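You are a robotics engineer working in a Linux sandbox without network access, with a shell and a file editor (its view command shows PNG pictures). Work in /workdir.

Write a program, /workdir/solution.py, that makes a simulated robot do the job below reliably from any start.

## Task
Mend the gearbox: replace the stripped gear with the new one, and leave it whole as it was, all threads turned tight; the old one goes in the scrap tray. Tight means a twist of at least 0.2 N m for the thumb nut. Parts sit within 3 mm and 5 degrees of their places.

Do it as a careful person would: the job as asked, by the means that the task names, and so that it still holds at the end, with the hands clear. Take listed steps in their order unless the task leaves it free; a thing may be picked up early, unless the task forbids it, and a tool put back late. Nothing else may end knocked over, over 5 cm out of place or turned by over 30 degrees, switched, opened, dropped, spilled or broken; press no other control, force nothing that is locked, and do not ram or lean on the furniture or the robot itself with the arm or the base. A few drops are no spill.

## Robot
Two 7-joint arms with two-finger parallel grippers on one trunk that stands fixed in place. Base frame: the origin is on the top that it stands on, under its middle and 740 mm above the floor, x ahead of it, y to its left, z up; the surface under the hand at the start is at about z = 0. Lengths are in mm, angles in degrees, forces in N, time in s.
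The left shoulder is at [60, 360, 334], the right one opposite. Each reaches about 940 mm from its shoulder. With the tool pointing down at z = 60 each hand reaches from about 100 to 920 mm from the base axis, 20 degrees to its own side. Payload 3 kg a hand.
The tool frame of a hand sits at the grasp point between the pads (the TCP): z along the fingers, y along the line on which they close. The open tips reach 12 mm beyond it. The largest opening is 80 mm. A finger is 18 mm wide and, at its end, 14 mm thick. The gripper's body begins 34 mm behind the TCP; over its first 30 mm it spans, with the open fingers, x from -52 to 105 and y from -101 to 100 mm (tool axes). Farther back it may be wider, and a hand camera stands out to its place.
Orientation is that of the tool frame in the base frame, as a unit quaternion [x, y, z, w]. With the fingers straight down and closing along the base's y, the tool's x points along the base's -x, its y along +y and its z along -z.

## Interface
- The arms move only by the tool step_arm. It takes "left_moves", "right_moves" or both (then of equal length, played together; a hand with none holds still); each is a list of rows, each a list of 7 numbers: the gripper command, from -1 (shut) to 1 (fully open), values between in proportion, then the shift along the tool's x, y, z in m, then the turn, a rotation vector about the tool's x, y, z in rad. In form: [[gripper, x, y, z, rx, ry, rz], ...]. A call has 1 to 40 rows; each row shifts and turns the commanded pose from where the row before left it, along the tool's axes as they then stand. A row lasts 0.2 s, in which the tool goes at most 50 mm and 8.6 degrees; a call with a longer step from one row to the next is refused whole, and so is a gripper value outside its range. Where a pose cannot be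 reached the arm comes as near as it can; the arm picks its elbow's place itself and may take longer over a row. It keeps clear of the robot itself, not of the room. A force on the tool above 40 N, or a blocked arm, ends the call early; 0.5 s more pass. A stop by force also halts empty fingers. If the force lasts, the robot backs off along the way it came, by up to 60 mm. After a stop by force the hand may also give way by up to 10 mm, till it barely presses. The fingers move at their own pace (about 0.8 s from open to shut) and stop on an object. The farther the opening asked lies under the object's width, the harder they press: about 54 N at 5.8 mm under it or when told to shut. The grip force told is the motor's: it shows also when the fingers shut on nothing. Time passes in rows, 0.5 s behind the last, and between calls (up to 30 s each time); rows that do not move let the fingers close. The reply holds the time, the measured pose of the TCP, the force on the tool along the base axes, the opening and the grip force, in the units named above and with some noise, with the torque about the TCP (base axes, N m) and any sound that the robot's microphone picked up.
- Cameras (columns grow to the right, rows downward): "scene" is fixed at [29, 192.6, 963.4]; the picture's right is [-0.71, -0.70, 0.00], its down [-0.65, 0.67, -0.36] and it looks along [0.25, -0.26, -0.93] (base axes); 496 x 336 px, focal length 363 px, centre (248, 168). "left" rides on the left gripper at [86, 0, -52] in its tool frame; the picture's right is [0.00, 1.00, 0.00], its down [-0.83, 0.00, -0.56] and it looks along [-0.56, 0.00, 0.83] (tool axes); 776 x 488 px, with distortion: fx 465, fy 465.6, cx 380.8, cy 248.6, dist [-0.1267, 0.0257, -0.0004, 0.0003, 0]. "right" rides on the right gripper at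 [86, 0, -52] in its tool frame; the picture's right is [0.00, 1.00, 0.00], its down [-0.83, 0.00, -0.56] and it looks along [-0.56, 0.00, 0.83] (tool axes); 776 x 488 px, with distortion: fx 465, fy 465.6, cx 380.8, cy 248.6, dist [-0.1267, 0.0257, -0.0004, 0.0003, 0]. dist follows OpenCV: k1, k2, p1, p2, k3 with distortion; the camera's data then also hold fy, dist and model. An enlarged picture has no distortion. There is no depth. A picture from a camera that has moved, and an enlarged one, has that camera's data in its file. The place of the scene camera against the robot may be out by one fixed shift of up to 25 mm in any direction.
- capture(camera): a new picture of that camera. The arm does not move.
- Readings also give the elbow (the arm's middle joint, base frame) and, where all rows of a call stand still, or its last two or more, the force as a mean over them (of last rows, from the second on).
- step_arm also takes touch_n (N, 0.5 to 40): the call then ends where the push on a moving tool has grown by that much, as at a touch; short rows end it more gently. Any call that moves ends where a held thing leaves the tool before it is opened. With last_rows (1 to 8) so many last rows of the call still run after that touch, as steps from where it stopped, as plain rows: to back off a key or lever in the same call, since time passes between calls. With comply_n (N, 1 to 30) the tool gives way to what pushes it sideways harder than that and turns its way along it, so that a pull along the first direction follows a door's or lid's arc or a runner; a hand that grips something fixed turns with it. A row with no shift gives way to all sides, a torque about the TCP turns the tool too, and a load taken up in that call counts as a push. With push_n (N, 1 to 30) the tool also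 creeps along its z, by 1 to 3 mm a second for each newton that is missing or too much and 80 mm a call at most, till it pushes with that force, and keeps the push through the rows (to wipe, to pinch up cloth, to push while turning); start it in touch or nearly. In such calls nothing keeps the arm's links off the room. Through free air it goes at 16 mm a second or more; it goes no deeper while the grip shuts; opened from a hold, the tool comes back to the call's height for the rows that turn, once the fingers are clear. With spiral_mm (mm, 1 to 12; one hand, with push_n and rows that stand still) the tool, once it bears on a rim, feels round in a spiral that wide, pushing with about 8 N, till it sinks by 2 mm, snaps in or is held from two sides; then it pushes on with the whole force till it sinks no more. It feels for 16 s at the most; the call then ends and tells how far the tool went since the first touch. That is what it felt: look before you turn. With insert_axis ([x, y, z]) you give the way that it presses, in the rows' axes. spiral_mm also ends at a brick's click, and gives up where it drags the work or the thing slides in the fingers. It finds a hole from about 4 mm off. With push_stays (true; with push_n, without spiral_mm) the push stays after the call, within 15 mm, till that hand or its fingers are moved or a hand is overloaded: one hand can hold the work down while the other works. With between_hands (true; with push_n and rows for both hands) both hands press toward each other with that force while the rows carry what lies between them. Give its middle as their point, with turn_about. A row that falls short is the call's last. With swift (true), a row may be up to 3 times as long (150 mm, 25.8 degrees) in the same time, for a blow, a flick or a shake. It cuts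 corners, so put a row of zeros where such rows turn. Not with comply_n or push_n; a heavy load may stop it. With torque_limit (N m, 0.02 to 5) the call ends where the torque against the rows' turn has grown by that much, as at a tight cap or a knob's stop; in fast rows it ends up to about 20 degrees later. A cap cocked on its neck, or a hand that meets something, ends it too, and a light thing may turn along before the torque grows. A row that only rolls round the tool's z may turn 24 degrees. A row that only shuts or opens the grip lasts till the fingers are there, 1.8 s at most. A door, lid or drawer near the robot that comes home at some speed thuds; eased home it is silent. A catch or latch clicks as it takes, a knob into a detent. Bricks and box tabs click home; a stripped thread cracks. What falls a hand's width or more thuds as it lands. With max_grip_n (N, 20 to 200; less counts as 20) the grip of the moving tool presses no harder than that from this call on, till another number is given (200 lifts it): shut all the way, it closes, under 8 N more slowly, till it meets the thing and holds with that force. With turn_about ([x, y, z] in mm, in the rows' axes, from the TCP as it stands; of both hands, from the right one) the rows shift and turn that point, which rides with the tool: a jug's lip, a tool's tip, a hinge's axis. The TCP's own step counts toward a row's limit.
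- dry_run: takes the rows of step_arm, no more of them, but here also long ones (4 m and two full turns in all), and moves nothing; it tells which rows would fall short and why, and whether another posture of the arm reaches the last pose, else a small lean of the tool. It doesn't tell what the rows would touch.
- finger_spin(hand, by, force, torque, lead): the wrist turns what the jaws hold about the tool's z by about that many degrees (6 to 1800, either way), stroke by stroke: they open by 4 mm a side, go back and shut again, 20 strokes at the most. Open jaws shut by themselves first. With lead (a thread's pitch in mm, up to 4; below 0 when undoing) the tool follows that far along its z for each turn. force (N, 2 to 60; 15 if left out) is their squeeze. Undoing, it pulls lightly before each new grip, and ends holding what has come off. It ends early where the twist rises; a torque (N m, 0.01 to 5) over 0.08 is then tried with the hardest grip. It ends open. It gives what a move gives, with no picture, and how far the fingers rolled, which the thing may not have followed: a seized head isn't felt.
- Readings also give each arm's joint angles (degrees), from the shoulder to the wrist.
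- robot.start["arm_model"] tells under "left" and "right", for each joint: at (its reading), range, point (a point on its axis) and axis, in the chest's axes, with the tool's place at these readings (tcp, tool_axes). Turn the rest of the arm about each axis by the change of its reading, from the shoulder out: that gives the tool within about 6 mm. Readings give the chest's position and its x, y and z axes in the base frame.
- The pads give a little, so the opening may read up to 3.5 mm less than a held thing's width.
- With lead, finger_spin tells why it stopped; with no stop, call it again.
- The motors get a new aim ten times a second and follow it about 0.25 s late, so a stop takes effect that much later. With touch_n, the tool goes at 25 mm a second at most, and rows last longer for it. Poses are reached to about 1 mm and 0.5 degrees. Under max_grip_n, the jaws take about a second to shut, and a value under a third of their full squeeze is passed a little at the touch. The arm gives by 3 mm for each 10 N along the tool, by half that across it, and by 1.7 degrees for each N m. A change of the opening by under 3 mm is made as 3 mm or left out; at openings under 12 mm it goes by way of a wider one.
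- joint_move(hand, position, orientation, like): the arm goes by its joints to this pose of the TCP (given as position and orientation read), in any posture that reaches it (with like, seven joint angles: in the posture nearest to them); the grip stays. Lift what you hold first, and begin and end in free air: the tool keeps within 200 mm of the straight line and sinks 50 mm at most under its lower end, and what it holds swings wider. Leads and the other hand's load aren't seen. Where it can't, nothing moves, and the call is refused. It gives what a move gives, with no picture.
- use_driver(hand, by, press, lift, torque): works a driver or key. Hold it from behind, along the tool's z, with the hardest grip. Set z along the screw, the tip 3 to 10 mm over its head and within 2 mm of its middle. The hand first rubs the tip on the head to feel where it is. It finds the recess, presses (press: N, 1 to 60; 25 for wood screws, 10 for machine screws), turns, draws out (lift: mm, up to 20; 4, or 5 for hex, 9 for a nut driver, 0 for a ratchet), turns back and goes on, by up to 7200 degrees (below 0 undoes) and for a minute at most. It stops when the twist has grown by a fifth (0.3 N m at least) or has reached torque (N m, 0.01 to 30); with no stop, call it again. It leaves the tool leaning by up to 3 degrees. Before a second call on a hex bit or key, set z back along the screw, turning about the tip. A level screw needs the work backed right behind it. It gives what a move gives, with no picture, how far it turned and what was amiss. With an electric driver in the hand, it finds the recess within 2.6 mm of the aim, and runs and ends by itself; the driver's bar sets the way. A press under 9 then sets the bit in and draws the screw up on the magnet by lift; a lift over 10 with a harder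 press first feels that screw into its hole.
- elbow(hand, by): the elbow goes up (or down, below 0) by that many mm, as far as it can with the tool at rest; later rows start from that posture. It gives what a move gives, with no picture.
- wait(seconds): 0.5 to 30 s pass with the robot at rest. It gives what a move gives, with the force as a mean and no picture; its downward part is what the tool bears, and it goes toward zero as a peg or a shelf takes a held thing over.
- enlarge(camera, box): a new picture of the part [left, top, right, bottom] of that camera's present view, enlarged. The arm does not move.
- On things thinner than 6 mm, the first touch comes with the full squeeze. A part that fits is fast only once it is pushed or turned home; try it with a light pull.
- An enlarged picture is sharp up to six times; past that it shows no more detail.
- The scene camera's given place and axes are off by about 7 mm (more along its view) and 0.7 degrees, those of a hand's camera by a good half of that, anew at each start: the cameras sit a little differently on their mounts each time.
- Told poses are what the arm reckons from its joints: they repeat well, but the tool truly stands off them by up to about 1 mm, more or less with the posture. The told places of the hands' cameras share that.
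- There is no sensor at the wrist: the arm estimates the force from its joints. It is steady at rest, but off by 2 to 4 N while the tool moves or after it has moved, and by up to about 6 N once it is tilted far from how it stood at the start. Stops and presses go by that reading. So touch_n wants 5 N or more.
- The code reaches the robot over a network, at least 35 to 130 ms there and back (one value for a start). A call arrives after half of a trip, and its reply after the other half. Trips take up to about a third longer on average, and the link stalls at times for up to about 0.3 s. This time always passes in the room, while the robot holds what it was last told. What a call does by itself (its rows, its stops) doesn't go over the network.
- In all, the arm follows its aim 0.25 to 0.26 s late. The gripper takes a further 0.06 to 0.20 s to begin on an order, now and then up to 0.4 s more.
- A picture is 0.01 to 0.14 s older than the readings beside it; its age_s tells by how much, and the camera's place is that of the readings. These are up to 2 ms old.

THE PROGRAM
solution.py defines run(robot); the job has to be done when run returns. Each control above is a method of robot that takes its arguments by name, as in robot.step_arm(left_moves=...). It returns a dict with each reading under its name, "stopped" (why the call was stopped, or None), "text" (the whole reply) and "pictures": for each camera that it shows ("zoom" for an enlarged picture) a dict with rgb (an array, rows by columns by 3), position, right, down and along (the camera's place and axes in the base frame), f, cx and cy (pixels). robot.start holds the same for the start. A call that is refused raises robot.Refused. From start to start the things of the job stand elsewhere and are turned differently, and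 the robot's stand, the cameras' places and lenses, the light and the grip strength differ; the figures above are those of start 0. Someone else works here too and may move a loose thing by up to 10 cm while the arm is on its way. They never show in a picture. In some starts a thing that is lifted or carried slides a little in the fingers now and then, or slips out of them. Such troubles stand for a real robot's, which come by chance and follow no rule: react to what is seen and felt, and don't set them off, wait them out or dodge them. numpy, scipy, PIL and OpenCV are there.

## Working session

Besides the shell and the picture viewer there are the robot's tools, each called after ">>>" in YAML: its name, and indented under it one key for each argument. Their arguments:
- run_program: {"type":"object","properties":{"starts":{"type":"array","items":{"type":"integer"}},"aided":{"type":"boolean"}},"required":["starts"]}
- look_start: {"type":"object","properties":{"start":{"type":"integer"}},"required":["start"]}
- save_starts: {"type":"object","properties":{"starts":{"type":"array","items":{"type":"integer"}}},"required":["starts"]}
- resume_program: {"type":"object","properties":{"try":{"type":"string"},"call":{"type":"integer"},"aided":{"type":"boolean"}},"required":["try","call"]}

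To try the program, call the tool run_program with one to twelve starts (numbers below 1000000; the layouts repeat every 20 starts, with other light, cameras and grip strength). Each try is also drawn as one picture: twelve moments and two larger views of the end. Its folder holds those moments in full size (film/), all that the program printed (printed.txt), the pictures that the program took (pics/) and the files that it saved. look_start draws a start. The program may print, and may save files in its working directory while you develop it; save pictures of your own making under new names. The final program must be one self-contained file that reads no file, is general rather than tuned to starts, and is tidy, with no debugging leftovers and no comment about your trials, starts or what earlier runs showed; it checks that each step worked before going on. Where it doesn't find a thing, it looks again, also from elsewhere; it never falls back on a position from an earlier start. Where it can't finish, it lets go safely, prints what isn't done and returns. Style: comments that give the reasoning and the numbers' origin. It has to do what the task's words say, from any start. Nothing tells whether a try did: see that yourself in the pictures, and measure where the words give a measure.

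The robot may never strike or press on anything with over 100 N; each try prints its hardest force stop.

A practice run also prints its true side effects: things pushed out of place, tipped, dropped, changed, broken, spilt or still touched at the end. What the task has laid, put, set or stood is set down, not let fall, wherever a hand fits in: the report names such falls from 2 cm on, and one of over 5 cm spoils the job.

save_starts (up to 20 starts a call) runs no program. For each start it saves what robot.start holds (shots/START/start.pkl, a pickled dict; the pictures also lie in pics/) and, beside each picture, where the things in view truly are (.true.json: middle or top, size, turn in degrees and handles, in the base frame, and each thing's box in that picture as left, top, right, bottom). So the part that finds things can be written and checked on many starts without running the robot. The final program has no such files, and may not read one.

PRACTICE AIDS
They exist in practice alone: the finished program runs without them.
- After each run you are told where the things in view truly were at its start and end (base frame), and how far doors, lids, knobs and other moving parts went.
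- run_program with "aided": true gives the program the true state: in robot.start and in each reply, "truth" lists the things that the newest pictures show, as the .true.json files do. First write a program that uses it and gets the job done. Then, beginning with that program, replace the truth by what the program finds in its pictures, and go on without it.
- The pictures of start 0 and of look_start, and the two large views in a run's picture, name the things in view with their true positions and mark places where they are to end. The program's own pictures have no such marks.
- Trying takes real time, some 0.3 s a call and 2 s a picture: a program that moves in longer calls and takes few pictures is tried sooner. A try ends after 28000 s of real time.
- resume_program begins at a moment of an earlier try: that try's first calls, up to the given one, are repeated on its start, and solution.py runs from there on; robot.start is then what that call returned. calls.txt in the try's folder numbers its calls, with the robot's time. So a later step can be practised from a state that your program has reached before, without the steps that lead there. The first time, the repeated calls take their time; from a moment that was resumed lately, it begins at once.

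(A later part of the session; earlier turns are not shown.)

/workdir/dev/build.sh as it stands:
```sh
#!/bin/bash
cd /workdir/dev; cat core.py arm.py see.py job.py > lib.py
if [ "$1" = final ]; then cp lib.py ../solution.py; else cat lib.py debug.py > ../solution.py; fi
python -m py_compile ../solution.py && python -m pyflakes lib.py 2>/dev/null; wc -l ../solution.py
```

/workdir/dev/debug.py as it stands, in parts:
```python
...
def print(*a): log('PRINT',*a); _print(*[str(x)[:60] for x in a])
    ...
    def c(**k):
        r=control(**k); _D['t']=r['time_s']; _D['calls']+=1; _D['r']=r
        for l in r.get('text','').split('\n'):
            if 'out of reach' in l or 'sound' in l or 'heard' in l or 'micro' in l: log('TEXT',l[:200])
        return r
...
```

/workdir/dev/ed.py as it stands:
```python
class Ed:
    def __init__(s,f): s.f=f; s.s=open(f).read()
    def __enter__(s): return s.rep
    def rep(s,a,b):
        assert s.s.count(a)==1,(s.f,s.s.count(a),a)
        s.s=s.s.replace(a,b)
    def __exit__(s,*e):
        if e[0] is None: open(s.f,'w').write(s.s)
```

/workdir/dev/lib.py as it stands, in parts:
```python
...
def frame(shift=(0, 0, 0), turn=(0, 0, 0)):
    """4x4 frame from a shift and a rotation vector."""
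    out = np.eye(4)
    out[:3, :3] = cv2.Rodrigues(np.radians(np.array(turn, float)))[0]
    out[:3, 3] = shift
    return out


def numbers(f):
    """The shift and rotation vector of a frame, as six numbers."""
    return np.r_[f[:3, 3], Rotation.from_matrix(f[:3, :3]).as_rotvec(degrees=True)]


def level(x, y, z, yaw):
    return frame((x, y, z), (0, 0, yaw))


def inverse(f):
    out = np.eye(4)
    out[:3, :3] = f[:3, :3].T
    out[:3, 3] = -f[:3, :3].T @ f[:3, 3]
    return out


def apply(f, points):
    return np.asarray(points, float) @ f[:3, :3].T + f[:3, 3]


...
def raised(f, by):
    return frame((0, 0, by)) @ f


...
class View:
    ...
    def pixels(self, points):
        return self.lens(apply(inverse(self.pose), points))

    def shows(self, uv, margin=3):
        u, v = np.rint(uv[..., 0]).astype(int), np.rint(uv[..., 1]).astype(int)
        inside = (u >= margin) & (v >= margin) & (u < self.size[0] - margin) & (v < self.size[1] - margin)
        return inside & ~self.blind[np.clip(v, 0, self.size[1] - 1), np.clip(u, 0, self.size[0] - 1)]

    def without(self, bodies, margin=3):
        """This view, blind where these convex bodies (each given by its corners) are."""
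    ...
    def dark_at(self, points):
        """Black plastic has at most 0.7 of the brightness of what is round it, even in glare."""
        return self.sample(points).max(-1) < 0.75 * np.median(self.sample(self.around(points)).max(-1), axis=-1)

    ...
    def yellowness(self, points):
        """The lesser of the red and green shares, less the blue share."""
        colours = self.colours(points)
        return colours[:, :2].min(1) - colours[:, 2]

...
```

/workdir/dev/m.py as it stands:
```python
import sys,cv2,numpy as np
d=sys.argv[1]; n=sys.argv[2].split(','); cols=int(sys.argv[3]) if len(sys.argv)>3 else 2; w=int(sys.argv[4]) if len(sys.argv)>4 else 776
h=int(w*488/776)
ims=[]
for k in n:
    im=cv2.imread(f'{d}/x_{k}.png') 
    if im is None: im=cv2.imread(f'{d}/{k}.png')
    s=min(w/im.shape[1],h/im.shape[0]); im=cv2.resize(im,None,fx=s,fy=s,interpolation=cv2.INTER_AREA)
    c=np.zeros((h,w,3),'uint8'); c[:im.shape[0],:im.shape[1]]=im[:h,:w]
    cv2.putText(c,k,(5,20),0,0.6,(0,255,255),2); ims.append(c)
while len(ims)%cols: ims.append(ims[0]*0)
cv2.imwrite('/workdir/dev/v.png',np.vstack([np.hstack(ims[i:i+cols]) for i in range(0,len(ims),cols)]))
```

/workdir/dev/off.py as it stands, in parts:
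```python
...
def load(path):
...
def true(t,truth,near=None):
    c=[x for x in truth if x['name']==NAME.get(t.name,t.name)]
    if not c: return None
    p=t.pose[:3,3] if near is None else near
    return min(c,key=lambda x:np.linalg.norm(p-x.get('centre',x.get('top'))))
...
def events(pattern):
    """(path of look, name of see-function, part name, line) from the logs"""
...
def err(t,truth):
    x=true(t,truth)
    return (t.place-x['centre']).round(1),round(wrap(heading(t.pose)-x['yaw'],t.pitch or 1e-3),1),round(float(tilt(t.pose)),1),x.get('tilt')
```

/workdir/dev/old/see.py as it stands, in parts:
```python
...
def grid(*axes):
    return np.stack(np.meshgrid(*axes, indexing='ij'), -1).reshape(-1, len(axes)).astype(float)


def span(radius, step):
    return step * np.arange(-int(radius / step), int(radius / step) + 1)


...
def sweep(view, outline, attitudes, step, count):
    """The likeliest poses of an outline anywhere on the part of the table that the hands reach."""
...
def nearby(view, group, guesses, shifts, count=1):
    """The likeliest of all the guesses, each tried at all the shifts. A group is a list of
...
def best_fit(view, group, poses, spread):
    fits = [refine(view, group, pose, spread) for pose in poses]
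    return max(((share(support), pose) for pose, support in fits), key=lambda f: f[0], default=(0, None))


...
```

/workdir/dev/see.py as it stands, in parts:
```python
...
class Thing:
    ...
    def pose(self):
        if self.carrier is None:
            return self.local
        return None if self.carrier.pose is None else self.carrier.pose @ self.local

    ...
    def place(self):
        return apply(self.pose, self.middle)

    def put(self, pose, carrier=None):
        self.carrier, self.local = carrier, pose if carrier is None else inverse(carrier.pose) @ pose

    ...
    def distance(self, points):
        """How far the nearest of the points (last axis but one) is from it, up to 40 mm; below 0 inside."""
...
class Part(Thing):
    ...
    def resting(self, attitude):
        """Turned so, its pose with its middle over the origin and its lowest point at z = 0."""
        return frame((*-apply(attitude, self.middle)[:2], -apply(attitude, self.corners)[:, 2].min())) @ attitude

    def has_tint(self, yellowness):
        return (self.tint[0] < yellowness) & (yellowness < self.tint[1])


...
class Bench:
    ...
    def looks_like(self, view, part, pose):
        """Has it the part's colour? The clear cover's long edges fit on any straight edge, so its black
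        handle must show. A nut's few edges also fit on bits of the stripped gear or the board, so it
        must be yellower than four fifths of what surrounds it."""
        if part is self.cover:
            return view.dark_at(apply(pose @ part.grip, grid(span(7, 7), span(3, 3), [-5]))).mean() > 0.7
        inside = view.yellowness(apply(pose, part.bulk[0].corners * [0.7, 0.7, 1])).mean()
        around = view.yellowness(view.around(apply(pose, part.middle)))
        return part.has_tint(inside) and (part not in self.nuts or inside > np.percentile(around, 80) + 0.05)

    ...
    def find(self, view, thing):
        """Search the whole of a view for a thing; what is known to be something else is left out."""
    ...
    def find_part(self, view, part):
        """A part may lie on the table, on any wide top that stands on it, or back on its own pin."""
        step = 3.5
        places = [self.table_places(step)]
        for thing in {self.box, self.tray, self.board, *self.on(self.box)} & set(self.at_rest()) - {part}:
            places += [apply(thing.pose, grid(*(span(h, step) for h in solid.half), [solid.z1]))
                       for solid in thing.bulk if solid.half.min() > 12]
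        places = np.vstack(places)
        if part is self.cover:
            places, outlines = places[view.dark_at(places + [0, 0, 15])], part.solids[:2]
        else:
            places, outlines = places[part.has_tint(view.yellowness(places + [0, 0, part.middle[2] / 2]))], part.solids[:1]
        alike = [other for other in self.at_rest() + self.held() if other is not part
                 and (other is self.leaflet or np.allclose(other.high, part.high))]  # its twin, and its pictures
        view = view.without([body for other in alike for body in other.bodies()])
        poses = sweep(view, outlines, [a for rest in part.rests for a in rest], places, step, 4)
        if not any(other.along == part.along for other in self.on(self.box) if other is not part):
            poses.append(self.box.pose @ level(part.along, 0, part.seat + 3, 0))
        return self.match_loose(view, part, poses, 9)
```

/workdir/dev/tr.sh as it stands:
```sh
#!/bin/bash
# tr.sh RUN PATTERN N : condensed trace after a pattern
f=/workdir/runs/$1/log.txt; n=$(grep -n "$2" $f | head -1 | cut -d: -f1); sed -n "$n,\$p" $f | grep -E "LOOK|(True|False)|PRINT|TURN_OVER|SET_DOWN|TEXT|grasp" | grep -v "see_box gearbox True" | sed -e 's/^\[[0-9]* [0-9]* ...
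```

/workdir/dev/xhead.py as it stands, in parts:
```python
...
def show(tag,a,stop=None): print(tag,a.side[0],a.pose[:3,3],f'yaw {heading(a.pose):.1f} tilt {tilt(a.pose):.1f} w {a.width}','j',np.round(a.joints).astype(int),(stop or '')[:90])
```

>>> run_program:
  starts: [12,1,3,10,11,14,18,19]
  aided: true

```text
start 12: the program ran to its end; ended at 1122 s after 542 calls; force stops 0; side effects: none; picture: runs/036_start12/film.png
truly, at the start (base frame, mm): gearbox base middle [259.0, -2.0, 39.0], turned -168.0 degrees; red gear middle [320.0, 12.0, 44.0], turned -168.0 degrees; new gear middle [434.0, -240.0, 22.0], turned -8.0 degrees; blue gear middle [242.0, -5.0, 49.0], turned -168.0 degrees; green gear middle [198.0, -15.0, 49.0], turned -168.0 degrees; clear cover middle [259.0, -2.0, 70.0], turned -168.0 degrees; thumb nut middle [358.0, 20.0, 72.0], turned -168.0 degrees; thumb nut middle [159.0, -23.0, 72.0], turned -168.0 degrees; stripped gear middle [282.0, 0.0, 44.0], turned -168.0 degrees; scrap top [298.0, 244.0, 4.0], turned -152.0 degrees; gearbox leaflet middle [603.0, 71.0, 133.0], turned -95.0 degrees; gear board middle [394.0, -185.0, 12.0], turned -127.0 degrees; scrap tray middle [298.0, 244.0, 14.0], turned -152.0 degrees
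truly, at the end (base frame, mm): gearbox base middle [257.0, -1.0, 39.0], turned -169.0 degrees; red gear middle [319.0, 11.0, 44.0], turned -169.0 degrees; new gear middle [279.0, 3.0, 44.0], turned -133.0 degrees; blue gear middle [241.0, -4.0, 49.0], turned -169.0 degrees; green gear middle [197.0, -13.0, 49.0], turned -169.0 degrees; clear cover middle [257.0, -1.0, 69.0], turned -169.0 degrees; thumb nut middle [357.0, 19.0, 72.0], turned -116.0 degrees; thumb nut middle [157.0, -21.0, 72.0], turned -114.0 degrees; stripped gear middle [299.0, 245.0, 19.0], turned -150.0 degrees; scrap top [298.0, 244.0, 4.0], turned -152.0 degrees
the cover slipped out of the fingers
the new gear slipped out of the fingers
The gearbox is mended, and the stripped gear lies in the scr

start 1: the program ran to its end; ended at 907 s after 400 calls; force stops 0; side effects: none; picture: runs/036_start1/film.png
truly, at the start (base frame, mm): gearbox base middle [285.0, 112.0, 39.0], turned -119.0 degrees; red gear middle [315.0, 167.0, 44.0], turned -119.0 degrees; new gear middle [301.0, -129.0, 24.0], turned 167.0 degrees; blue gear middle [276.0, 97.0, 49.0], turned -119.0 degrees; green gear middle [255.0, 57.0, 49.0], turned -119.0 degrees; clear cover middle [285.0, 112.0, 70.0], turned -119.0 degrees; thumb nut middle [334.0, 201.0, 72.0], turned -119.0 degrees; thumb nut middle [235.0, 22.0, 72.0], turned -119.0 degrees; stripped gear middle [298.0, 130.0, 44.0], turned -119.0 degrees; scrap top [284.0, 372.0, 4.0], turned -90.0 degrees; gearbox leaflet middle [544.0, 120.0, 133.0], turned -91.0 degrees; scrap tray middle [284.0, 372.0, 14.0], turned -90.0 degrees; gear board middle [318.0, -80.0, 12.0], turned -90.0 degrees
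truly, at the end (base frame, mm): gearbox base middle [285.0, 110.0, 39.0], turned -119.0 degrees; red gear middle [315.0, 166.0, 44.0], turned -118.0 degrees; new gear middle [296.0, 130.0, 44.0], turned 134.0 degrees; blue gear middle [277.0, 95.0, 49.0], turned -118.0 degrees; green gear middle [255.0, 56.0, 49.0], turned -119.0 degrees; clear cover middle [285.0, 110.0, 69.0], turned -119.0 degrees
the thumb nut slipped out of the fingers
the cover slipped out of the fingers
The gearbox is mended, and the stripped gear lies in the scr

start 3: the program ran to its end; ended at 914 s after 420 calls; force stops 0; side effects: gb worn was dropped, not set down; picture: runs/036_start3/film.png
truly, at the start (base frame, mm): gearbox base middle [316.0, 31.0, 39.0], turned -75.0 degrees; red gear middle [300.0, 92.0, 44.0], turned -75.0 degrees; new gear middle [278.0, -172.0, 24.0], turned -58.0 degrees; blue gear middle [321.0, 15.0, 49.0], turned -75.0 degrees; green gear middle [332.0, -28.0, 49.0], turned -75.0 degrees; clear cover middle [316.0, 31.0, 70.0], turned -75.0 degrees; thumb nut middle [290.0, 130.0, 72.0], turned -75.0 degrees; stripped gear middle [313.0, 54.0, 44.0], turned -75.0 degrees; scrap top [297.0, 280.0, 4.0], turned -69.0 degrees; gearbox leaflet middle [519.0, -40.0, 133.0], turned -89.0 degrees; scrap tray middle [297.0, 280.0, 14.0], turned -69.0 degrees; gear board middle [226.0, -182.0, 12.0], turned -103.0 degrees
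truly, at the end (base frame, mm): gearbox base middle [316.0, 32.0, 39.0], turned -74.0 degrees; red gear middle [299.0, 92.0, 44.0], turned -74.0 degrees; new gear middle [310.0, 54.0, 44.0], turned -110.0 degrees; blue gear middle [321.0, 15.0, 49.0], turned 139.0 degrees; green gear middle [333.0, -28.0, 49.0], turned -74.0 degrees; clear cover middle [316.0, 32.0, 69.0], turned -74.0 degrees; thumb nut middle [288.0, 130.0, 72.0], turned -84.0 degrees; thumb nut middle [344.0, -66.0, 72.0], turned 91.0 degrees; stripped gear middle [292.0, 284.0, 19.0], turned 15.0 degrees; scrap top [297.0, 280.0, 4.0], turned -69.0 degrees
the cover slipped out of the fingers
the stripped gear slipped out of the fingers
The gearbox is mended, and the stripped gear lies in the scr

start 10: the program ran to its end; ended at 1006 s after 352 calls; force stops 0; side effects: none; picture: runs/036_start10/film.png
truly, at the start (base frame, mm): gearbox base middle [303.0, 50.0, 39.0], turned -96.0 degrees; new gear middle [263.0, -149.0, 24.0], turned -116.0 degrees; blue gear middle [301.0, 33.0, 49.0], turned -96.0 degrees; green gear middle [296.0, -12.0, 49.0], turned -96.0 degrees; clear cover middle [303.0, 50.0, 70.0], turned -96.0 degrees; thumb nut middle [314.0, 151.0, 72.0], turned -96.0 degrees; thumb nut middle [292.0, -52.0, 72.0], turned -96.0 degrees; gearbox leaflet middle [579.0, 44.0, 133.0], turned -88.0 degrees; scrap tray middle [283.0, 355.0, 14.0], turned -98.0 degrees
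truly, at the end (base frame, mm): gearbox base middle [303.0, 50.0, 39.0], turned -96.0 degrees; red gear middle [309.0, 112.0, 44.0], turned -96.0 degrees; new gear middle [305.0, 72.0, 44.0], turned -96.0 degrees; blue gear middle [302.0, 33.0, 49.0], turned -161.0 degrees; green gear middle [297.0, -12.0, 49.0], turned -97.0 degrees; clear cover middle [358.0, -16.0, 49.0], turned -165.0 degrees; thumb nut middle [392.0, 294.0, 7.0], turned -153.0 degrees; thumb nut middle [378.0, -224.0, 7.0], turned -178.0 degrees
the blue gear slipped out of the fingers
the new gear has moved
the cover slipped out of the fingers
the cover was not in its place
the cover was not in its place
the cover was not in its place
the cover was not in its place
the cover is nowhere to be seen
the cover was not in its place
the cover is nowhere to be seen
the cover was not in its place
the cover was not in its place
the cover was not in its place
the cover was not in its place
Not done: putting on the cover, and all that comes after it.

start 11: the program ran to its end; ended at 906 s after 415 calls; force stops 0; side effects: none; picture: runs/036_start11/film.png
truly, at the start (base frame, mm): gearbox base middle [244.0, 33.0, 39.0], turned -107.0 degrees; red gear middle [262.0, 94.0, 44.0], turned -107.0 degrees; new gear middle [370.0, -212.0, 22.0], turned -46.0 degrees; blue gear middle [239.0, 17.0, 49.0], turned -107.0 degrees; green gear middle [226.0, -26.0, 49.0], turned -107.0 degrees; clear cover middle [244.0, 33.0, 70.0], turned -107.0 degrees; thumb nut middle [273.0, 131.0, 72.0], turned -107.0 degrees; thumb nut middle [214.0, -64.0, 72.0], turned -107.0 degrees; stripped gear middle [253.0, 55.0, 44.0], turned -107.0 degrees; scrap top [291.0, 296.0, 4.0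], turned -101.0 degrees; gearbox leaflet middle [585.0, 11.0, 133.0], turned -84.0 degrees; scrap tray middle [291.0, 296.0, 14.0], turned -101.0 degrees
truly, at the end (base frame, mm): gearbox base middle [244.0, 34.0, 39.0], turned -107.0 degrees; red gear middle [262.0, 94.0, 44.0], turned -104.0 degrees; new gear middle [251.0, 56.0, 44.0], turned 143.0 degrees; blue gear middle [240.0, 17.0, 49.0], turned -138.0 degrees; green gear middle [227.0, -26.0, 49.0], turned -109.0 degrees; clear cover middle [245.0, 34.0, 69.0], turned -107.0 degrees; thumb nut middle [273.0, 131.0, 72.0], turned -142.0 degrees; thumb nut middle [215.0, -64.0, 72.0], turned 99.0 degrees; stripped gear middle [291.0, 297.0, 19.0], turned -141.0 degrees; scrap top [291.0, 296.0, 4.0], turned -101.0 degrees
the cover slipped out of the fingers
the blue gear slipped out of the fingers
The gearbox is mended, and the stripped gear lies in the scr

start 14: the program ran to its end; ended at 963 s after 453 calls; force stops 0; side effects: none; picture: runs/036_start14/film.png
truly, at the start (base frame, mm): gearbox base middle [275.0, -20.0, 39.0], turned -116.0 degrees; red gear middle [302.0, 37.0, 44.0], turned -116.0 degrees; new gear middle [347.0, -262.0, 24.0], turned 40.0 degrees; blue gear middle [267.0, -35.0, 49.0], turned -116.0 degrees; green gear middle [247.0, -75.0, 49.0], turned -116.0 degrees; clear cover middle [275.0, -20.0, 70.0], turned -116.0 degrees; thumb nut middle [320.0, 72.0, 72.0], turned -116.0 degrees; thumb nut middle [229.0, -111.0, 72.0], turned -116.0 degrees; stripped gear middle [287.0, 0.0, 44.0], turned -116.0 degrees; scrap top [349.0, 205.0, 4.0], turned 19.0 degrees; gear board middle [389.0, -258.0, 12.0], turned -83.0 degrees; gearbox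 leaflet middle [601.0, -30.0, 133.0], turned -95.0 degrees; scrap tray middle [349.0, 205.0, 14.0], turned 19.0 degrees
truly, at the end (base frame, mm): gearbox base middle [275.0, -19.0, 39.0], turned -117.0 degrees; red gear middle [303.0, 37.0, 44.0], turned -119.0 degrees; new gear middle [285.0, 1.0, 44.0], turned 63.0 degrees; blue gear middle [267.0, -35.0, 49.0], turned -132.0 degrees; green gear middle [247.0, -75.0, 49.0], turned -117.0 degrees; clear cover middle [275.0, -20.0, 69.0], turned -117.0 degrees; thumb nut middle [321.0, 72.0, 72.0], turned -141.0 degrees; thumb nut middle [229.0, -111.0, 72.0], turned -136.0 degrees; stripped gear middle [348.0, 210.0, 19.0], turned 0.0 degrees; scrap top [349.0, 205.0, 4.0], turned 19.0 degrees
the stripped gear slipped out of the fingers
the stripped gear was not in its place
the thumb nut slipped out of the fingers
the thumb nut turns out to be on its pin
The gearbox is mended, and the stripped gear lies in the scr

start 18: the program ran to its end; ended at 885 s after 410 calls; force stops 0; side effects: none; picture: runs/036_start18/film.png
truly, at the start (base frame, mm): gearbox base middle [303.0, 18.0, 39.0], turned -122.0 degrees; red gear middle [337.0, 71.0, 44.0], turned -122.0 degrees; new gear middle [252.0, -213.0, 24.0], turned 24.0 degrees; blue gear middle [294.0, 4.0, 49.0], turned -122.0 degrees; green gear middle [270.0, -35.0, 49.0], turned -122.0 degrees; clear cover middle [303.0, 18.0, 70.0], turned -122.0 degrees; thumb nut middle [357.0, 104.0, 72.0], turned -122.0 degrees; thumb nut middle [249.0, -68.0, 72.0], turned -122.0 degrees; stripped gear middle [318.0, 36.0, 44.0], turned -122.0 degrees; scrap top [274.0, 298.0, 4.0], turned -160.0 degrees; gearbox leaflet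 middle [525.0, 70.0, 133.0], turned -90.0 degrees; scrap tray middle [274.0, 298.0, 14.0], turned -160.0 degrees; gear board middle [258.0, -178.0, 12.0], turned -85.0 degrees
truly, at the end (base frame, mm): gearbox base middle [304.0, 20.0, 39.0], turned -123.0 degrees; red gear middle [339.0, 73.0, 44.0], turned -126.0 degrees; new gear middle [317.0, 39.0, 44.0], turned 130.0 degrees; blue gear middle [295.0, 6.0, 49.0], turned -123.0 degrees; green gear middle [271.0, -32.0, 49.0], turned -123.0 degrees; clear cover middle [305.0, 20.0, 69.0], turned -123.0 degrees; thumb nut middle [360.0, 105.0, 72.0], turned -162.0 degrees; thumb nut middle [248.0, -65.0, 72.0], turned 177.0 degrees; stripped gear middle [276.0, 301.0, 19.0], turned -135.0 degrees; scrap top [274.0, 298.0, 4.0], turned -160.0 degrees
the new gear slipped out of the fingers
the cover slipped out of the fingers
The gearbox is mended, and the stripped gear lies in the scr

start 19: the program ran to its end; ended at 613 s after 191 calls; force stops 0; side effects: none; picture: runs/036_start19/film.png
truly, at the start (base frame, mm): gearbox base middle [332.0, -37.0, 39.0], turned -86.0 degrees; red gear middle [327.0, 26.0, 44.0], turned -86.0 degrees; new gear middle [295.0, -286.0, 24.0], turned 36.0 degrees; blue gear middle [333.0, -54.0, 49.0], turned -86.0 degrees; green gear middle [337.0, -99.0, 49.0], turned -86.0 degrees; clear cover middle [332.0, -37.0, 70.0], turned -86.0 degrees; thumb nut middle [324.0, 65.0, 72.0], turned -86.0 degrees; thumb nut middle [340.0, -139.0, 72.0], turned -86.0 degrees; stripped gear middle [333.0, -14.0, 44.0], turned -86.0 degrees; scrap top [242.0, 238.0, 4.0], turned -112.0 degrees; gearbox leaflet middle [534.0, -80.0, 133.0], turned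 -97.0 degrees
truly, at the end (base frame, mm): gearbox base middle [332.0, -37.0, 39.0], turned -85.0 degrees; red gear middle [327.0, 26.0, 44.0], turned -85.0 degrees; new gear middle [295.0, -286.0, 24.0], turned 36.0 degrees; blue gear middle [333.0, -54.0, 49.0], turned -83.0 degrees; green gear middle [337.0, -98.0, 49.0], turned -87.0 degrees; clear cover middle [272.0, -28.0, 49.0], turned -4.0 degrees; thumb nut middle [350.0, 196.0, 7.0], turned -114.0 degrees; thumb nut middle [210.0, -182.0, 7.0], turned -164.0 degrees; stripped gear middle [333.0, -13.0, 44.0], turned -86.0 degrees; scrap top [242.0, 238.0, 4.0], turned -112.0 degrees
the cover slipped out of the fingers
the cover was not in its place
the cover was not in its place
the cover was not in its place
the cover was not in its place
the cover was not in its place
the cover was not in its place
the cover was not in its place
the cover was not in its place
the cover was not in its place
the cover was not in its place
the cover was not in its place
Not done: taking off the cover, and all that comes after it.
```

```bash
cd /workdir/dev; ./tr.sh 036_start3 "DROP strip" 7; grep -A32 "DROP strip" ../runs/036_start3/log.txt | grep -E " [lr] n=" | cut -c1-120 | tail -16; cat ../runs/036_start3/printed.txt | tail -5; echo; ./tr.sh 036_start10 "DROP cover" 6; echo; ./tr.sh 036_start19 "DROP cover" 6; echo;  ./tr.sh 036_start14 "DROP strip" 6; python m.py ../runs 036_start10/v044,036_start10/v045,036_start19/v022,036_start19/v023 2 776 2>/dev/null
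```

```text
 PRINT DROP stripped gear [296. 280. 168.] PRINT the stripped gear slipped out of the fingers 
LOOK 32 find stripped gear True at [295. 289. 16.] err [ 2.4 -0.9 -3.3] yaw -0.0 tilt 0.0/0 7.1s [0.38,0.31,0.37,0.41,0.38,0.43,0.47 grasp l 5 [298. 289. 33.] yaw -173 tilt 18 askew 18 w 18 body 21.0 tips 0.8 grasp r 25 [295. 289. 34.] yaw -163 tilt 0 askew 0 w 18 body 37.0 tips 2.0 grasp r 25 [295. 289. 34.] yaw -163 tilt 0 askew 0 w 18 body 37.0 tips 2.0 
LOOK 33 see_loose stripped gear True at [295. 287. 20.] err [ 1.5 -3.1 1.4] yaw -0.1 tilt 0.1/0 2.0s [0.82,0.82,0.82,0.33,0.38,0.22 grasp r 25 [295. 287. 38.] yaw -163 tilt 0 askew 0 w 18 body 37.0 tips 2.0 
LOOK 34 see_loose stripped gear True at [295. 287. 20.] err [ 1.7 -3.1 1.3] yaw -0.1 tilt 0.1/0 2.0s [0.82,0.82,0.82,0.33,0.37,0.21 grasp r 25 [295. 287. 38.] yaw -163 tilt 0 askew 0 w 18 body 37.0 tips 2.0 
LOOK 35 see_held stripped gear True at [296. 281. 149.] err [ 1.4 -2.6 1.6] yaw 0.1 tilt 0.2/0 [ 0.3 0.2 -32.3 -0.2 0.1 -1 see_tray scrap tray True at [293. 280. 0.] err [-3.8 0.3 -3.6] yaw 89.6 tilt 0.1/None 0.1s [0.74] SET_DOWN stripped gear 
LOOK 36 see_loose stripped gear True at [293. 281. 20.] err [ 1.3 -2.6 1.3] yaw 0.2 tilt 0.1/0 2.0s [0.83,0.81,0.8,0.33,0.35,0.26,0 grasp l 23 [ 279. -173. 42.] yaw -86 tilt 0 askew 0 w 18 body 24.0 tips 2.0 grasp r 13 [ 281. -171. 41.] yaw 44 tilt 18 askew 18 w 18 body 31.0 tips 0.8 grasp l 23 [ 279. -173. 42.] yaw -86 tilt 0 askew 0 w 18 body 24.0 tips 2.0 
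LOOK 37 see_loose new gear True at [ 278. -172. 24.] err [-0.2 0. -0.2] yaw 0.3 tilt 0.1/0 1.8s [0.83,0.82,0.83,0.28,0.36,0.2,0.2 grasp l 23 [ 278. -172. 42.] yaw -86 tilt 0 askew 0 w 18 body 26.0 tips 2.0 
[168 414s]    r n=2  [296.5 280.4 168. ] yaw 115.0 tilt 0.4 w 0.0 F [0.2, 0.7, 0.5] T -0.02 j [ 46  37  28  95 -21  53 -
[169 415s]    r n=1  [296.5 280.3 167.9] yaw 115.0 tilt 0.4 w 27.1 F [0.1, 1.0, 0.6] T -0.02 j [ 46  37  28  95 -21  53 
[170 420s]    r n=19  [350.4   1.  411.2] yaw 0.0 tilt 29.9 w 27.1 F [-0.6, 0.9, -0.3] T -0.09 j [ 23  -4  19 110  21  9
[172 434s]    r n=30  [294.3 288.   92.7] yaw -162.9 tilt 0.1 w 27.1 F [-0.5, 0.3, -0.4] T -0.03 j [  44   47   31   92 
[174 438s]    r n=4  [294.7 287.3  98.1] yaw -162.9 tilt 0.1 w 27.1 F [0.4, -0.1, -1.8] T -0.01 j [  44   47   31   92  
[176 441s]    r n=2  [294.8 287.2  69.1] yaw -163.3 tilt 0.3 w 27.1 F [0.2, -0.7, -0.3] T 0.07 j [  45   50   30   92  -
[177 443s]    r n=8 {'touch_n': 8} [294.9 287.2  37.6] yaw -163.3 tilt 0.3 w 27.1 F [1.2, -0.1, 0.1] T 0.14 j [  46   53
[178 444s]    r n=1 {'max_grip_n': 40} [294.9 287.2  37.4] yaw -163.3 tilt 0.2 w 16.6 F [1.2, -0.3, 0.2] T 0.18 j [  46 
[179 446s]    r n=6 {'touch_n': 10} [295.1 287.   57.1] yaw -163.3 tilt 0.3 w 16.6 F [-1.1, 1.5, -0.5] T -0.04 j [  45  
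[180 448s]    r n=8  [296.7 281.7 165.9] yaw -164.9 tilt 0.3 w 16.6 F [0.5, 0.7, -0.4] T -0.05 j [  41   40   35   94  -
[182 451s]    r n=8  [294.4 280.8  72.5] yaw -164.9 tilt 0.3 w 16.6 F [1.5, 0.0, 0.3] T 0.1 j [  44   48   30   93  -31 
[183 452s]    r n=2  [293.1 280.   51.1] yaw -165.4 tilt 0.3 w 16.6 F [-0.3, 1.2, -0.6] T 0.07 j [  45   50   29   93  -
the cover slipped out of the fingers
the stripped gear slipped out of the fingers
The gearbox is mended, and the stripped gear lies in the scr

 PRINT DROP cover [347. -2. 110.] PRINT the cover slipped out of the fingers 
LOOK 50 find cover False 4.6s [0.43,0.42,0.47,0.22,0.28,0.24,0.08,0.02,0.09,0.17,0.23,0.28,0.32,0.3,0.32] 
LOOK 51 find cover False 4.6s [0.44,0.36,0.44,0.19,0.32,0.33,0.24,0.27,0.27,0.12,0.19,0.19,0.32,0.29,0.29] 
LOOK 52 find cover False 4.8s [0.36,0.32,0.41,0.0,0.0,0.0,0.42,0.4,0.42,0.3,0.33,0.33,0.28,0.35,0.37] 
LOOK 53 find cover True at [363. -39. 14.] err [ 5. -22.9 -35.4] yaw -176.4 tilt 13.4/21 5.4s [0.52,0.35,0.52,0.12,0.26,0.26,0.29, grasp l -116 [364. -41. 27.] yaw -72 tilt 17 askew 6 w 22 body 6.0 tips -4.8 grasp r -118 [364. -41. 27.] yaw 108 tilt 17 askew 6 w 22 body 6.0 tips -4.8 grasp r -118 [364. -41. 27.] yaw 108 tilt 17 askew 6 w 22 body 6.0 tips -4.8 
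LOOK 54 see_loose cover False at [363. -39. 14.] err [ 5. -22.9 -35.4] yaw -176.4 tilt 13.4/21 5.6s [0.06,0.01,0.02,cov0.36] 

 PRINT DROP cover [282. -26. 111.] PRINT the cover slipped out of the fingers 
LOOK 22 find cover True at [270. -27. 9.] err [ -1.5 0.7 -39.9] yaw -0.5 tilt 0.0/32 4.8s [0.49,0.52,0.49,0.17,0.16,0.17,0.24,0.2 grasp l -212 [268. -27. 20.] yaw -94 tilt 0 askew 0 w 22 body -3.0 tips -8.1 grasp r -217 [268. -27. 20.] yaw 86 tilt 0 askew 0 w 22 body -3.0 tips -8.1 grasp l -212 [268. -27. 20.] yaw -94 tilt 0 askew 0 w 22 body -3.0 tips -8.1 
LOOK 23 see_loose cover False at [270. -27. 9.] err [ -1.5 0.7 -39.9] yaw -0.5 tilt 0.0/32 5.6s [0.04,0.12,0.12,cov0.41] 
LOOK 24 find cover True at [270. -28. 9.] err [ -1.6 -0.4 -40.3] yaw -0.4 tilt 0.0/32 5.2s [0.38,0.53,0.51,0.29,0.26,0.29,0.23,0.2 PRINT the cover was not in its place grasp l -226 [268. -28. 19.] yaw -94 tilt 0 askew 0 w 22 body -2.0 tips -8.5 grasp r -214 [268. -28. 19.] yaw 86 tilt 0 askew 0 w 22 body -2.0 tips -8.5 grasp l -226 [268. -28. 19.] yaw -94 tilt 0 askew 0 w 22 body -2.0 tips -8.5 
LOOK 25 see_loose cover False at [270. -28. 9.] err [ -1.6 -0.4 -40.3] yaw -0.4 tilt 0.0/32 5.3s [0.08,0.1,0.12,cov0.58] 
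LOOK 26 find cover True at [271. -28. 9.] err [ -1. -0. -39.6] yaw -0.3 tilt 0.0/32 5.1s [0.51,0.52,0.51,0.69,0.24,0.22,0.2,0.24 PRINT the cover was not in its place grasp l -202 [269. -28. 20.] yaw -94 tilt 0 askew 0 w 22 body -3.0 tips -7.9 grasp r -215 [269. -28. 20.] yaw 86 tilt 0 askew 0 w 22 body -3.0 tips -7.9 grasp l -202 [269. -28. 20.] yaw -94 tilt 0 askew 0 w 22 body -3.0 tips -7.9 

 PRINT DROP stripped gear [302. 59. 126.] PRINT the stripped gear slipped out of the fingers 
LOOK 29 find stripped gear True at [ 382. -287. 17.] err [ 220. -336.7 2.1] yaw 5.0 tilt 122.9/130 6.2s [0.58,0.18,0.21,0.18,0. grasp l -61 [ 383. -298. 28.] yaw -84 tilt 27 askew 150 w 55 body 22.0 tips 3.5 grasp r 1 [ 383. -299. 27.] yaw -84 tilt 39 askew 162 w 55 body 19.0 tips 2.6 grasp r 1 [ 383. -299. 27.] yaw -84 tilt 39 askew 162 w 55 body 19.0 tips 2.6 
LOOK 30 see_loose stripped gear False at [ 382. -287. 17.] err [ 220. -336.7 2.1] yaw 5.0 tilt 122.9/130 7.4s [0.15,0.22,0.27,0 
LOOK 31 find stripped gear True at [162. 52. 16.] err [0.2 2.3 1.4] yaw 7.5 tilt 130.0/130 6.5s [0.33,0.16,0.18,0.23,0.24,0.15,0.17 PRINT the stripped gear was not in its place grasp l -83 [151. 56. 31.] yaw -160 tilt 28 askew 150 w 55 body 4.0 tips -1.3 grasp r -55 [151. 56. 31.] yaw -160 tilt 28 askew 150 w 55 body 4.0 tips -1.3 grasp r -55 [151. 56. 31.] yaw -160 tilt 28 askew 150 w 55 body 4.0 tips -1.3 
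LOOK 32 see_loose stripped gear True at [162. 53. 17.] err [0.4 3.4 1.7] yaw 8.5 tilt 129.6/130 1.7s [0.77,0.14,0.16,0.16,0.21,0.12 grasp r -51 [151. 56. 31.] yaw -159 tilt 28 askew 150 w 55 body 3.0 tips -1.0 TURN_OVER stripped gear 
LOOK 33 see_held stripped gear True at [162. 53. 36.] err [0.2 3.9 1.3] yaw 10.5 tilt 129.8/130 [ 2.3 0.1 -5.1 147.2 -68.9 -39. 
```

View /workdir/dev/v.png

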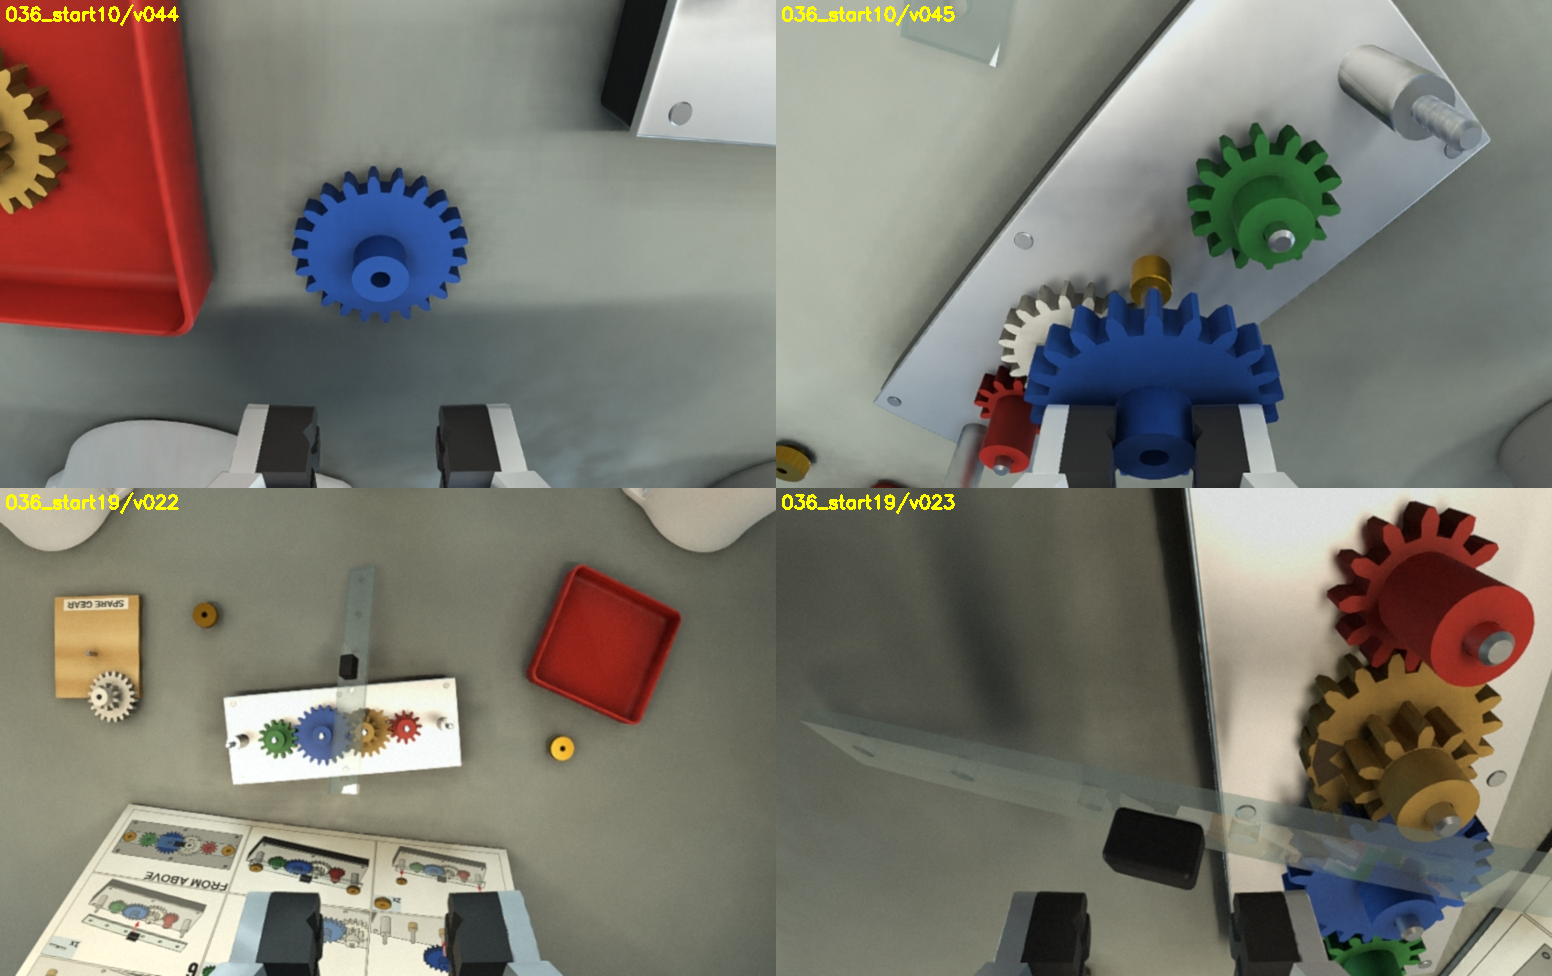

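```bash
cd /workdir/dev; python - <<'E'
from ed import Ed
with Ed('see.py') as rep:
    rep('''        if part is self.cover:
            places, outlines = places[view.dark_at(places + [0, 0, 15])], part.solids[:2]
        else:
            places, outlines = places[part.has_tint(view.yellowness(places + [0, 0, part.middle[2] / 2]))], part.solids[:1]
''','')
    rep('''        poses = sweep(view, outlines, [a for rest in part.rests for a in rest], places, step, 4)
''','''        if part is self.cover:  # flat, or with one end up on something and rolled to either side
            poses = []
            for pitch in (0, 8, 15, 22, 29):
                attitudes = [part.resting(level(0, 0, 0, yaw) @ frame(turn=(0, pitch, 0)) @ frame(turn=(roll, 0, 0)))
                             for roll in (0, -25, 25)[:3 if pitch else 1] for yaw in np.arange(0, 360, 2.5)]
                dark = view.dark_at(places + [0, 0, apply(attitudes[0], (0, 0, 15))[2]])
                poses += sweep(view, part.solids[:2], attitudes, places[dark], step, 2 if pitch else 4)
        else:
            tinted = part.has_tint(view.yellowness(places + [0, 0, part.middle[2] / 2]))
            poses = sweep(view, part.solids[:1], [a for rest in part.rests for a in rest], places[tinted], step, 4)
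''')
    rep('''so its black
        handle must show. A nut's few edges also fit on bits of the stripped gear or the board, so it
        must be yellower than four fifths of what surrounds it."""
        if part is self.cover:
            return view.dark_at(apply(pose @ part.grip, grid(span(7, 7), span(3, 3), [-5]))).mean() > 0.7
''','''so its black
        handle must show, and it must not run through the box. A nut's few edges also fit on bits of the
        stripped gear or the board, so it must be yellower than four fifths of what surrounds it."""
        if part is self.cover:
            return (view.dark_at(apply(pose @ part.grip, grid(span(7, 7), span(3, 3), [-5]))).mean() > 0.7
                    and self.box.distance(apply(pose, grid(span(80, 10), [0], [5]))) > -4)
''')
E
./build.sh; cat > t50.py <<'E'
from off import *
import multiprocessing as mp, time
def one(p):
    b,v,arm,truth=load('../runs/'+p); c=b.cover; t0=time.process_time()
    c.put(None); ok=b.find(v,c); t=true(c,truth,np.zeros(3))
    vis=None if t is None else bool(v.shows(v.pixels(np.array([t['centre']],float)))[0])
    return p,'vis',vis,ok,(err(c,truth) if t else c.place.round()) if ok else '',round(time.process_time()-t0,1),round(arm.pose[2,3])
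with mp.Pool(2) as P:
    for r in P.imap(one,[f'036_start10/v0{k}' for k in (50,51,52,53,54)]+[f'036_start19/v0{k}' for k in (22,23,24,26)]+['035_start5/v047','035_start12/v024','035_start10/v074','035_start1/v025','035_start10/v043']): print(*r)
E
time python t50.py
cat > t51.py <<'E'
from off import *
for e in list(events('034*')):
    if e[1]=='see_loose' and e[2]=='stripped gear':
        b,v,arm,truth=load(e[0])
        if arm.pose[2,3]<120 and b.tray.distance(arm.pose[None,:3,3]*[1,1,0])<1:
            v=v.without([apply(raised(b.old.pose,60),s.corners) for s in b.old.bulk])
            sh=[]; p=b.tray.pose
            poses = nearby(v, b.tray.group, [p], grid(span(24, 1.5), span(24, 1.5)))
            f = best_fit(v, b.tray.group, poses, (5, 5, 0.5, 0.3, 0.3, 3))
            print(e[0][-14:],round(f.share,2),round(f.weight),numbers(inverse(p)@f.pose))
E
python t51.py
```

```text
1667 ../solution.py
036_start10/v050 vis True True (array([ 0.5, -2.2,  3.4]), np.float64(-2.0), 21.1, 21) 22.3 410
036_start10/v051 vis True True (array([-0.9, -0.8,  8.4]), np.float64(-2.2), 22.1, 21) 23.6 379
036_start10/v052 vis True True (array([ 3., -2., -0.]), np.float64(-1.8), 20.8, 21) 19.6 301
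036_start10/v053 vis True True (array([-0.7, -4.4, -3.4]), np.float64(-0.4), 18.6, 21) 22.1 298
036_start10/v054 vis True True (array([ 5.1,  2.4, -2.5]), np.float64(176.4), 20.6, 21) 20.8 84
036_start19/v022 vis True False  18.3 410
036_start19/v023 vis True True (array([-5.4, -0.3, -2.1]), np.float64(-176.3), 31.3, 32) 16.5 79
036_start19/v024 vis True True (array([ -6.9,  -0.1, -40.8]), np.float64(179.4), 2.6, 32) 19.0 410
036_start19/v026 vis True False  19.7 410
035_start5/v047 vis False True (array([109.4,  62.5,  -0.8]), np.float64(178.3), 10.1, 0) 19.2 80
035_start12/v024 vis True True (array([ 1.2, -0.2, -0.3]), np.float64(0.6), 0.0, 0) 22.2 410
035_start10/v074 vis True True (array([ 3.3, -2.2,  0.5]), np.float64(-0.6), 0.0, 0) 21.1 410
035_start1/v025 vis True True (array([-0.5, -0.7, -7. ]), np.float64(0.5), 0.0, 7) 23.3 411
035_start10/v043 vis False False  22.5 380
4_start12/v030 0.57 24 [-0.32 -0.63  0.89  0.02  0.11 -0.24]
4_start16/v030 0.66 32 [-0.15 -0.31  0.69 -0.17  0.12 -0.46]
34_start2/v030 0.61 30 [-0.35  0.13  1.18 -0.06 -0.06 -0.07]
34_start8/v031 0.57 20 [-0.15  0.19  1.25  0.39  0.37  0.27]
34_start9/v031 0.72 44 [-0.35  0.34  1.69  0.29 -0.11  0.04]
real	2m29.:00s
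user	4m54.175s
sys	0m2.166s
```

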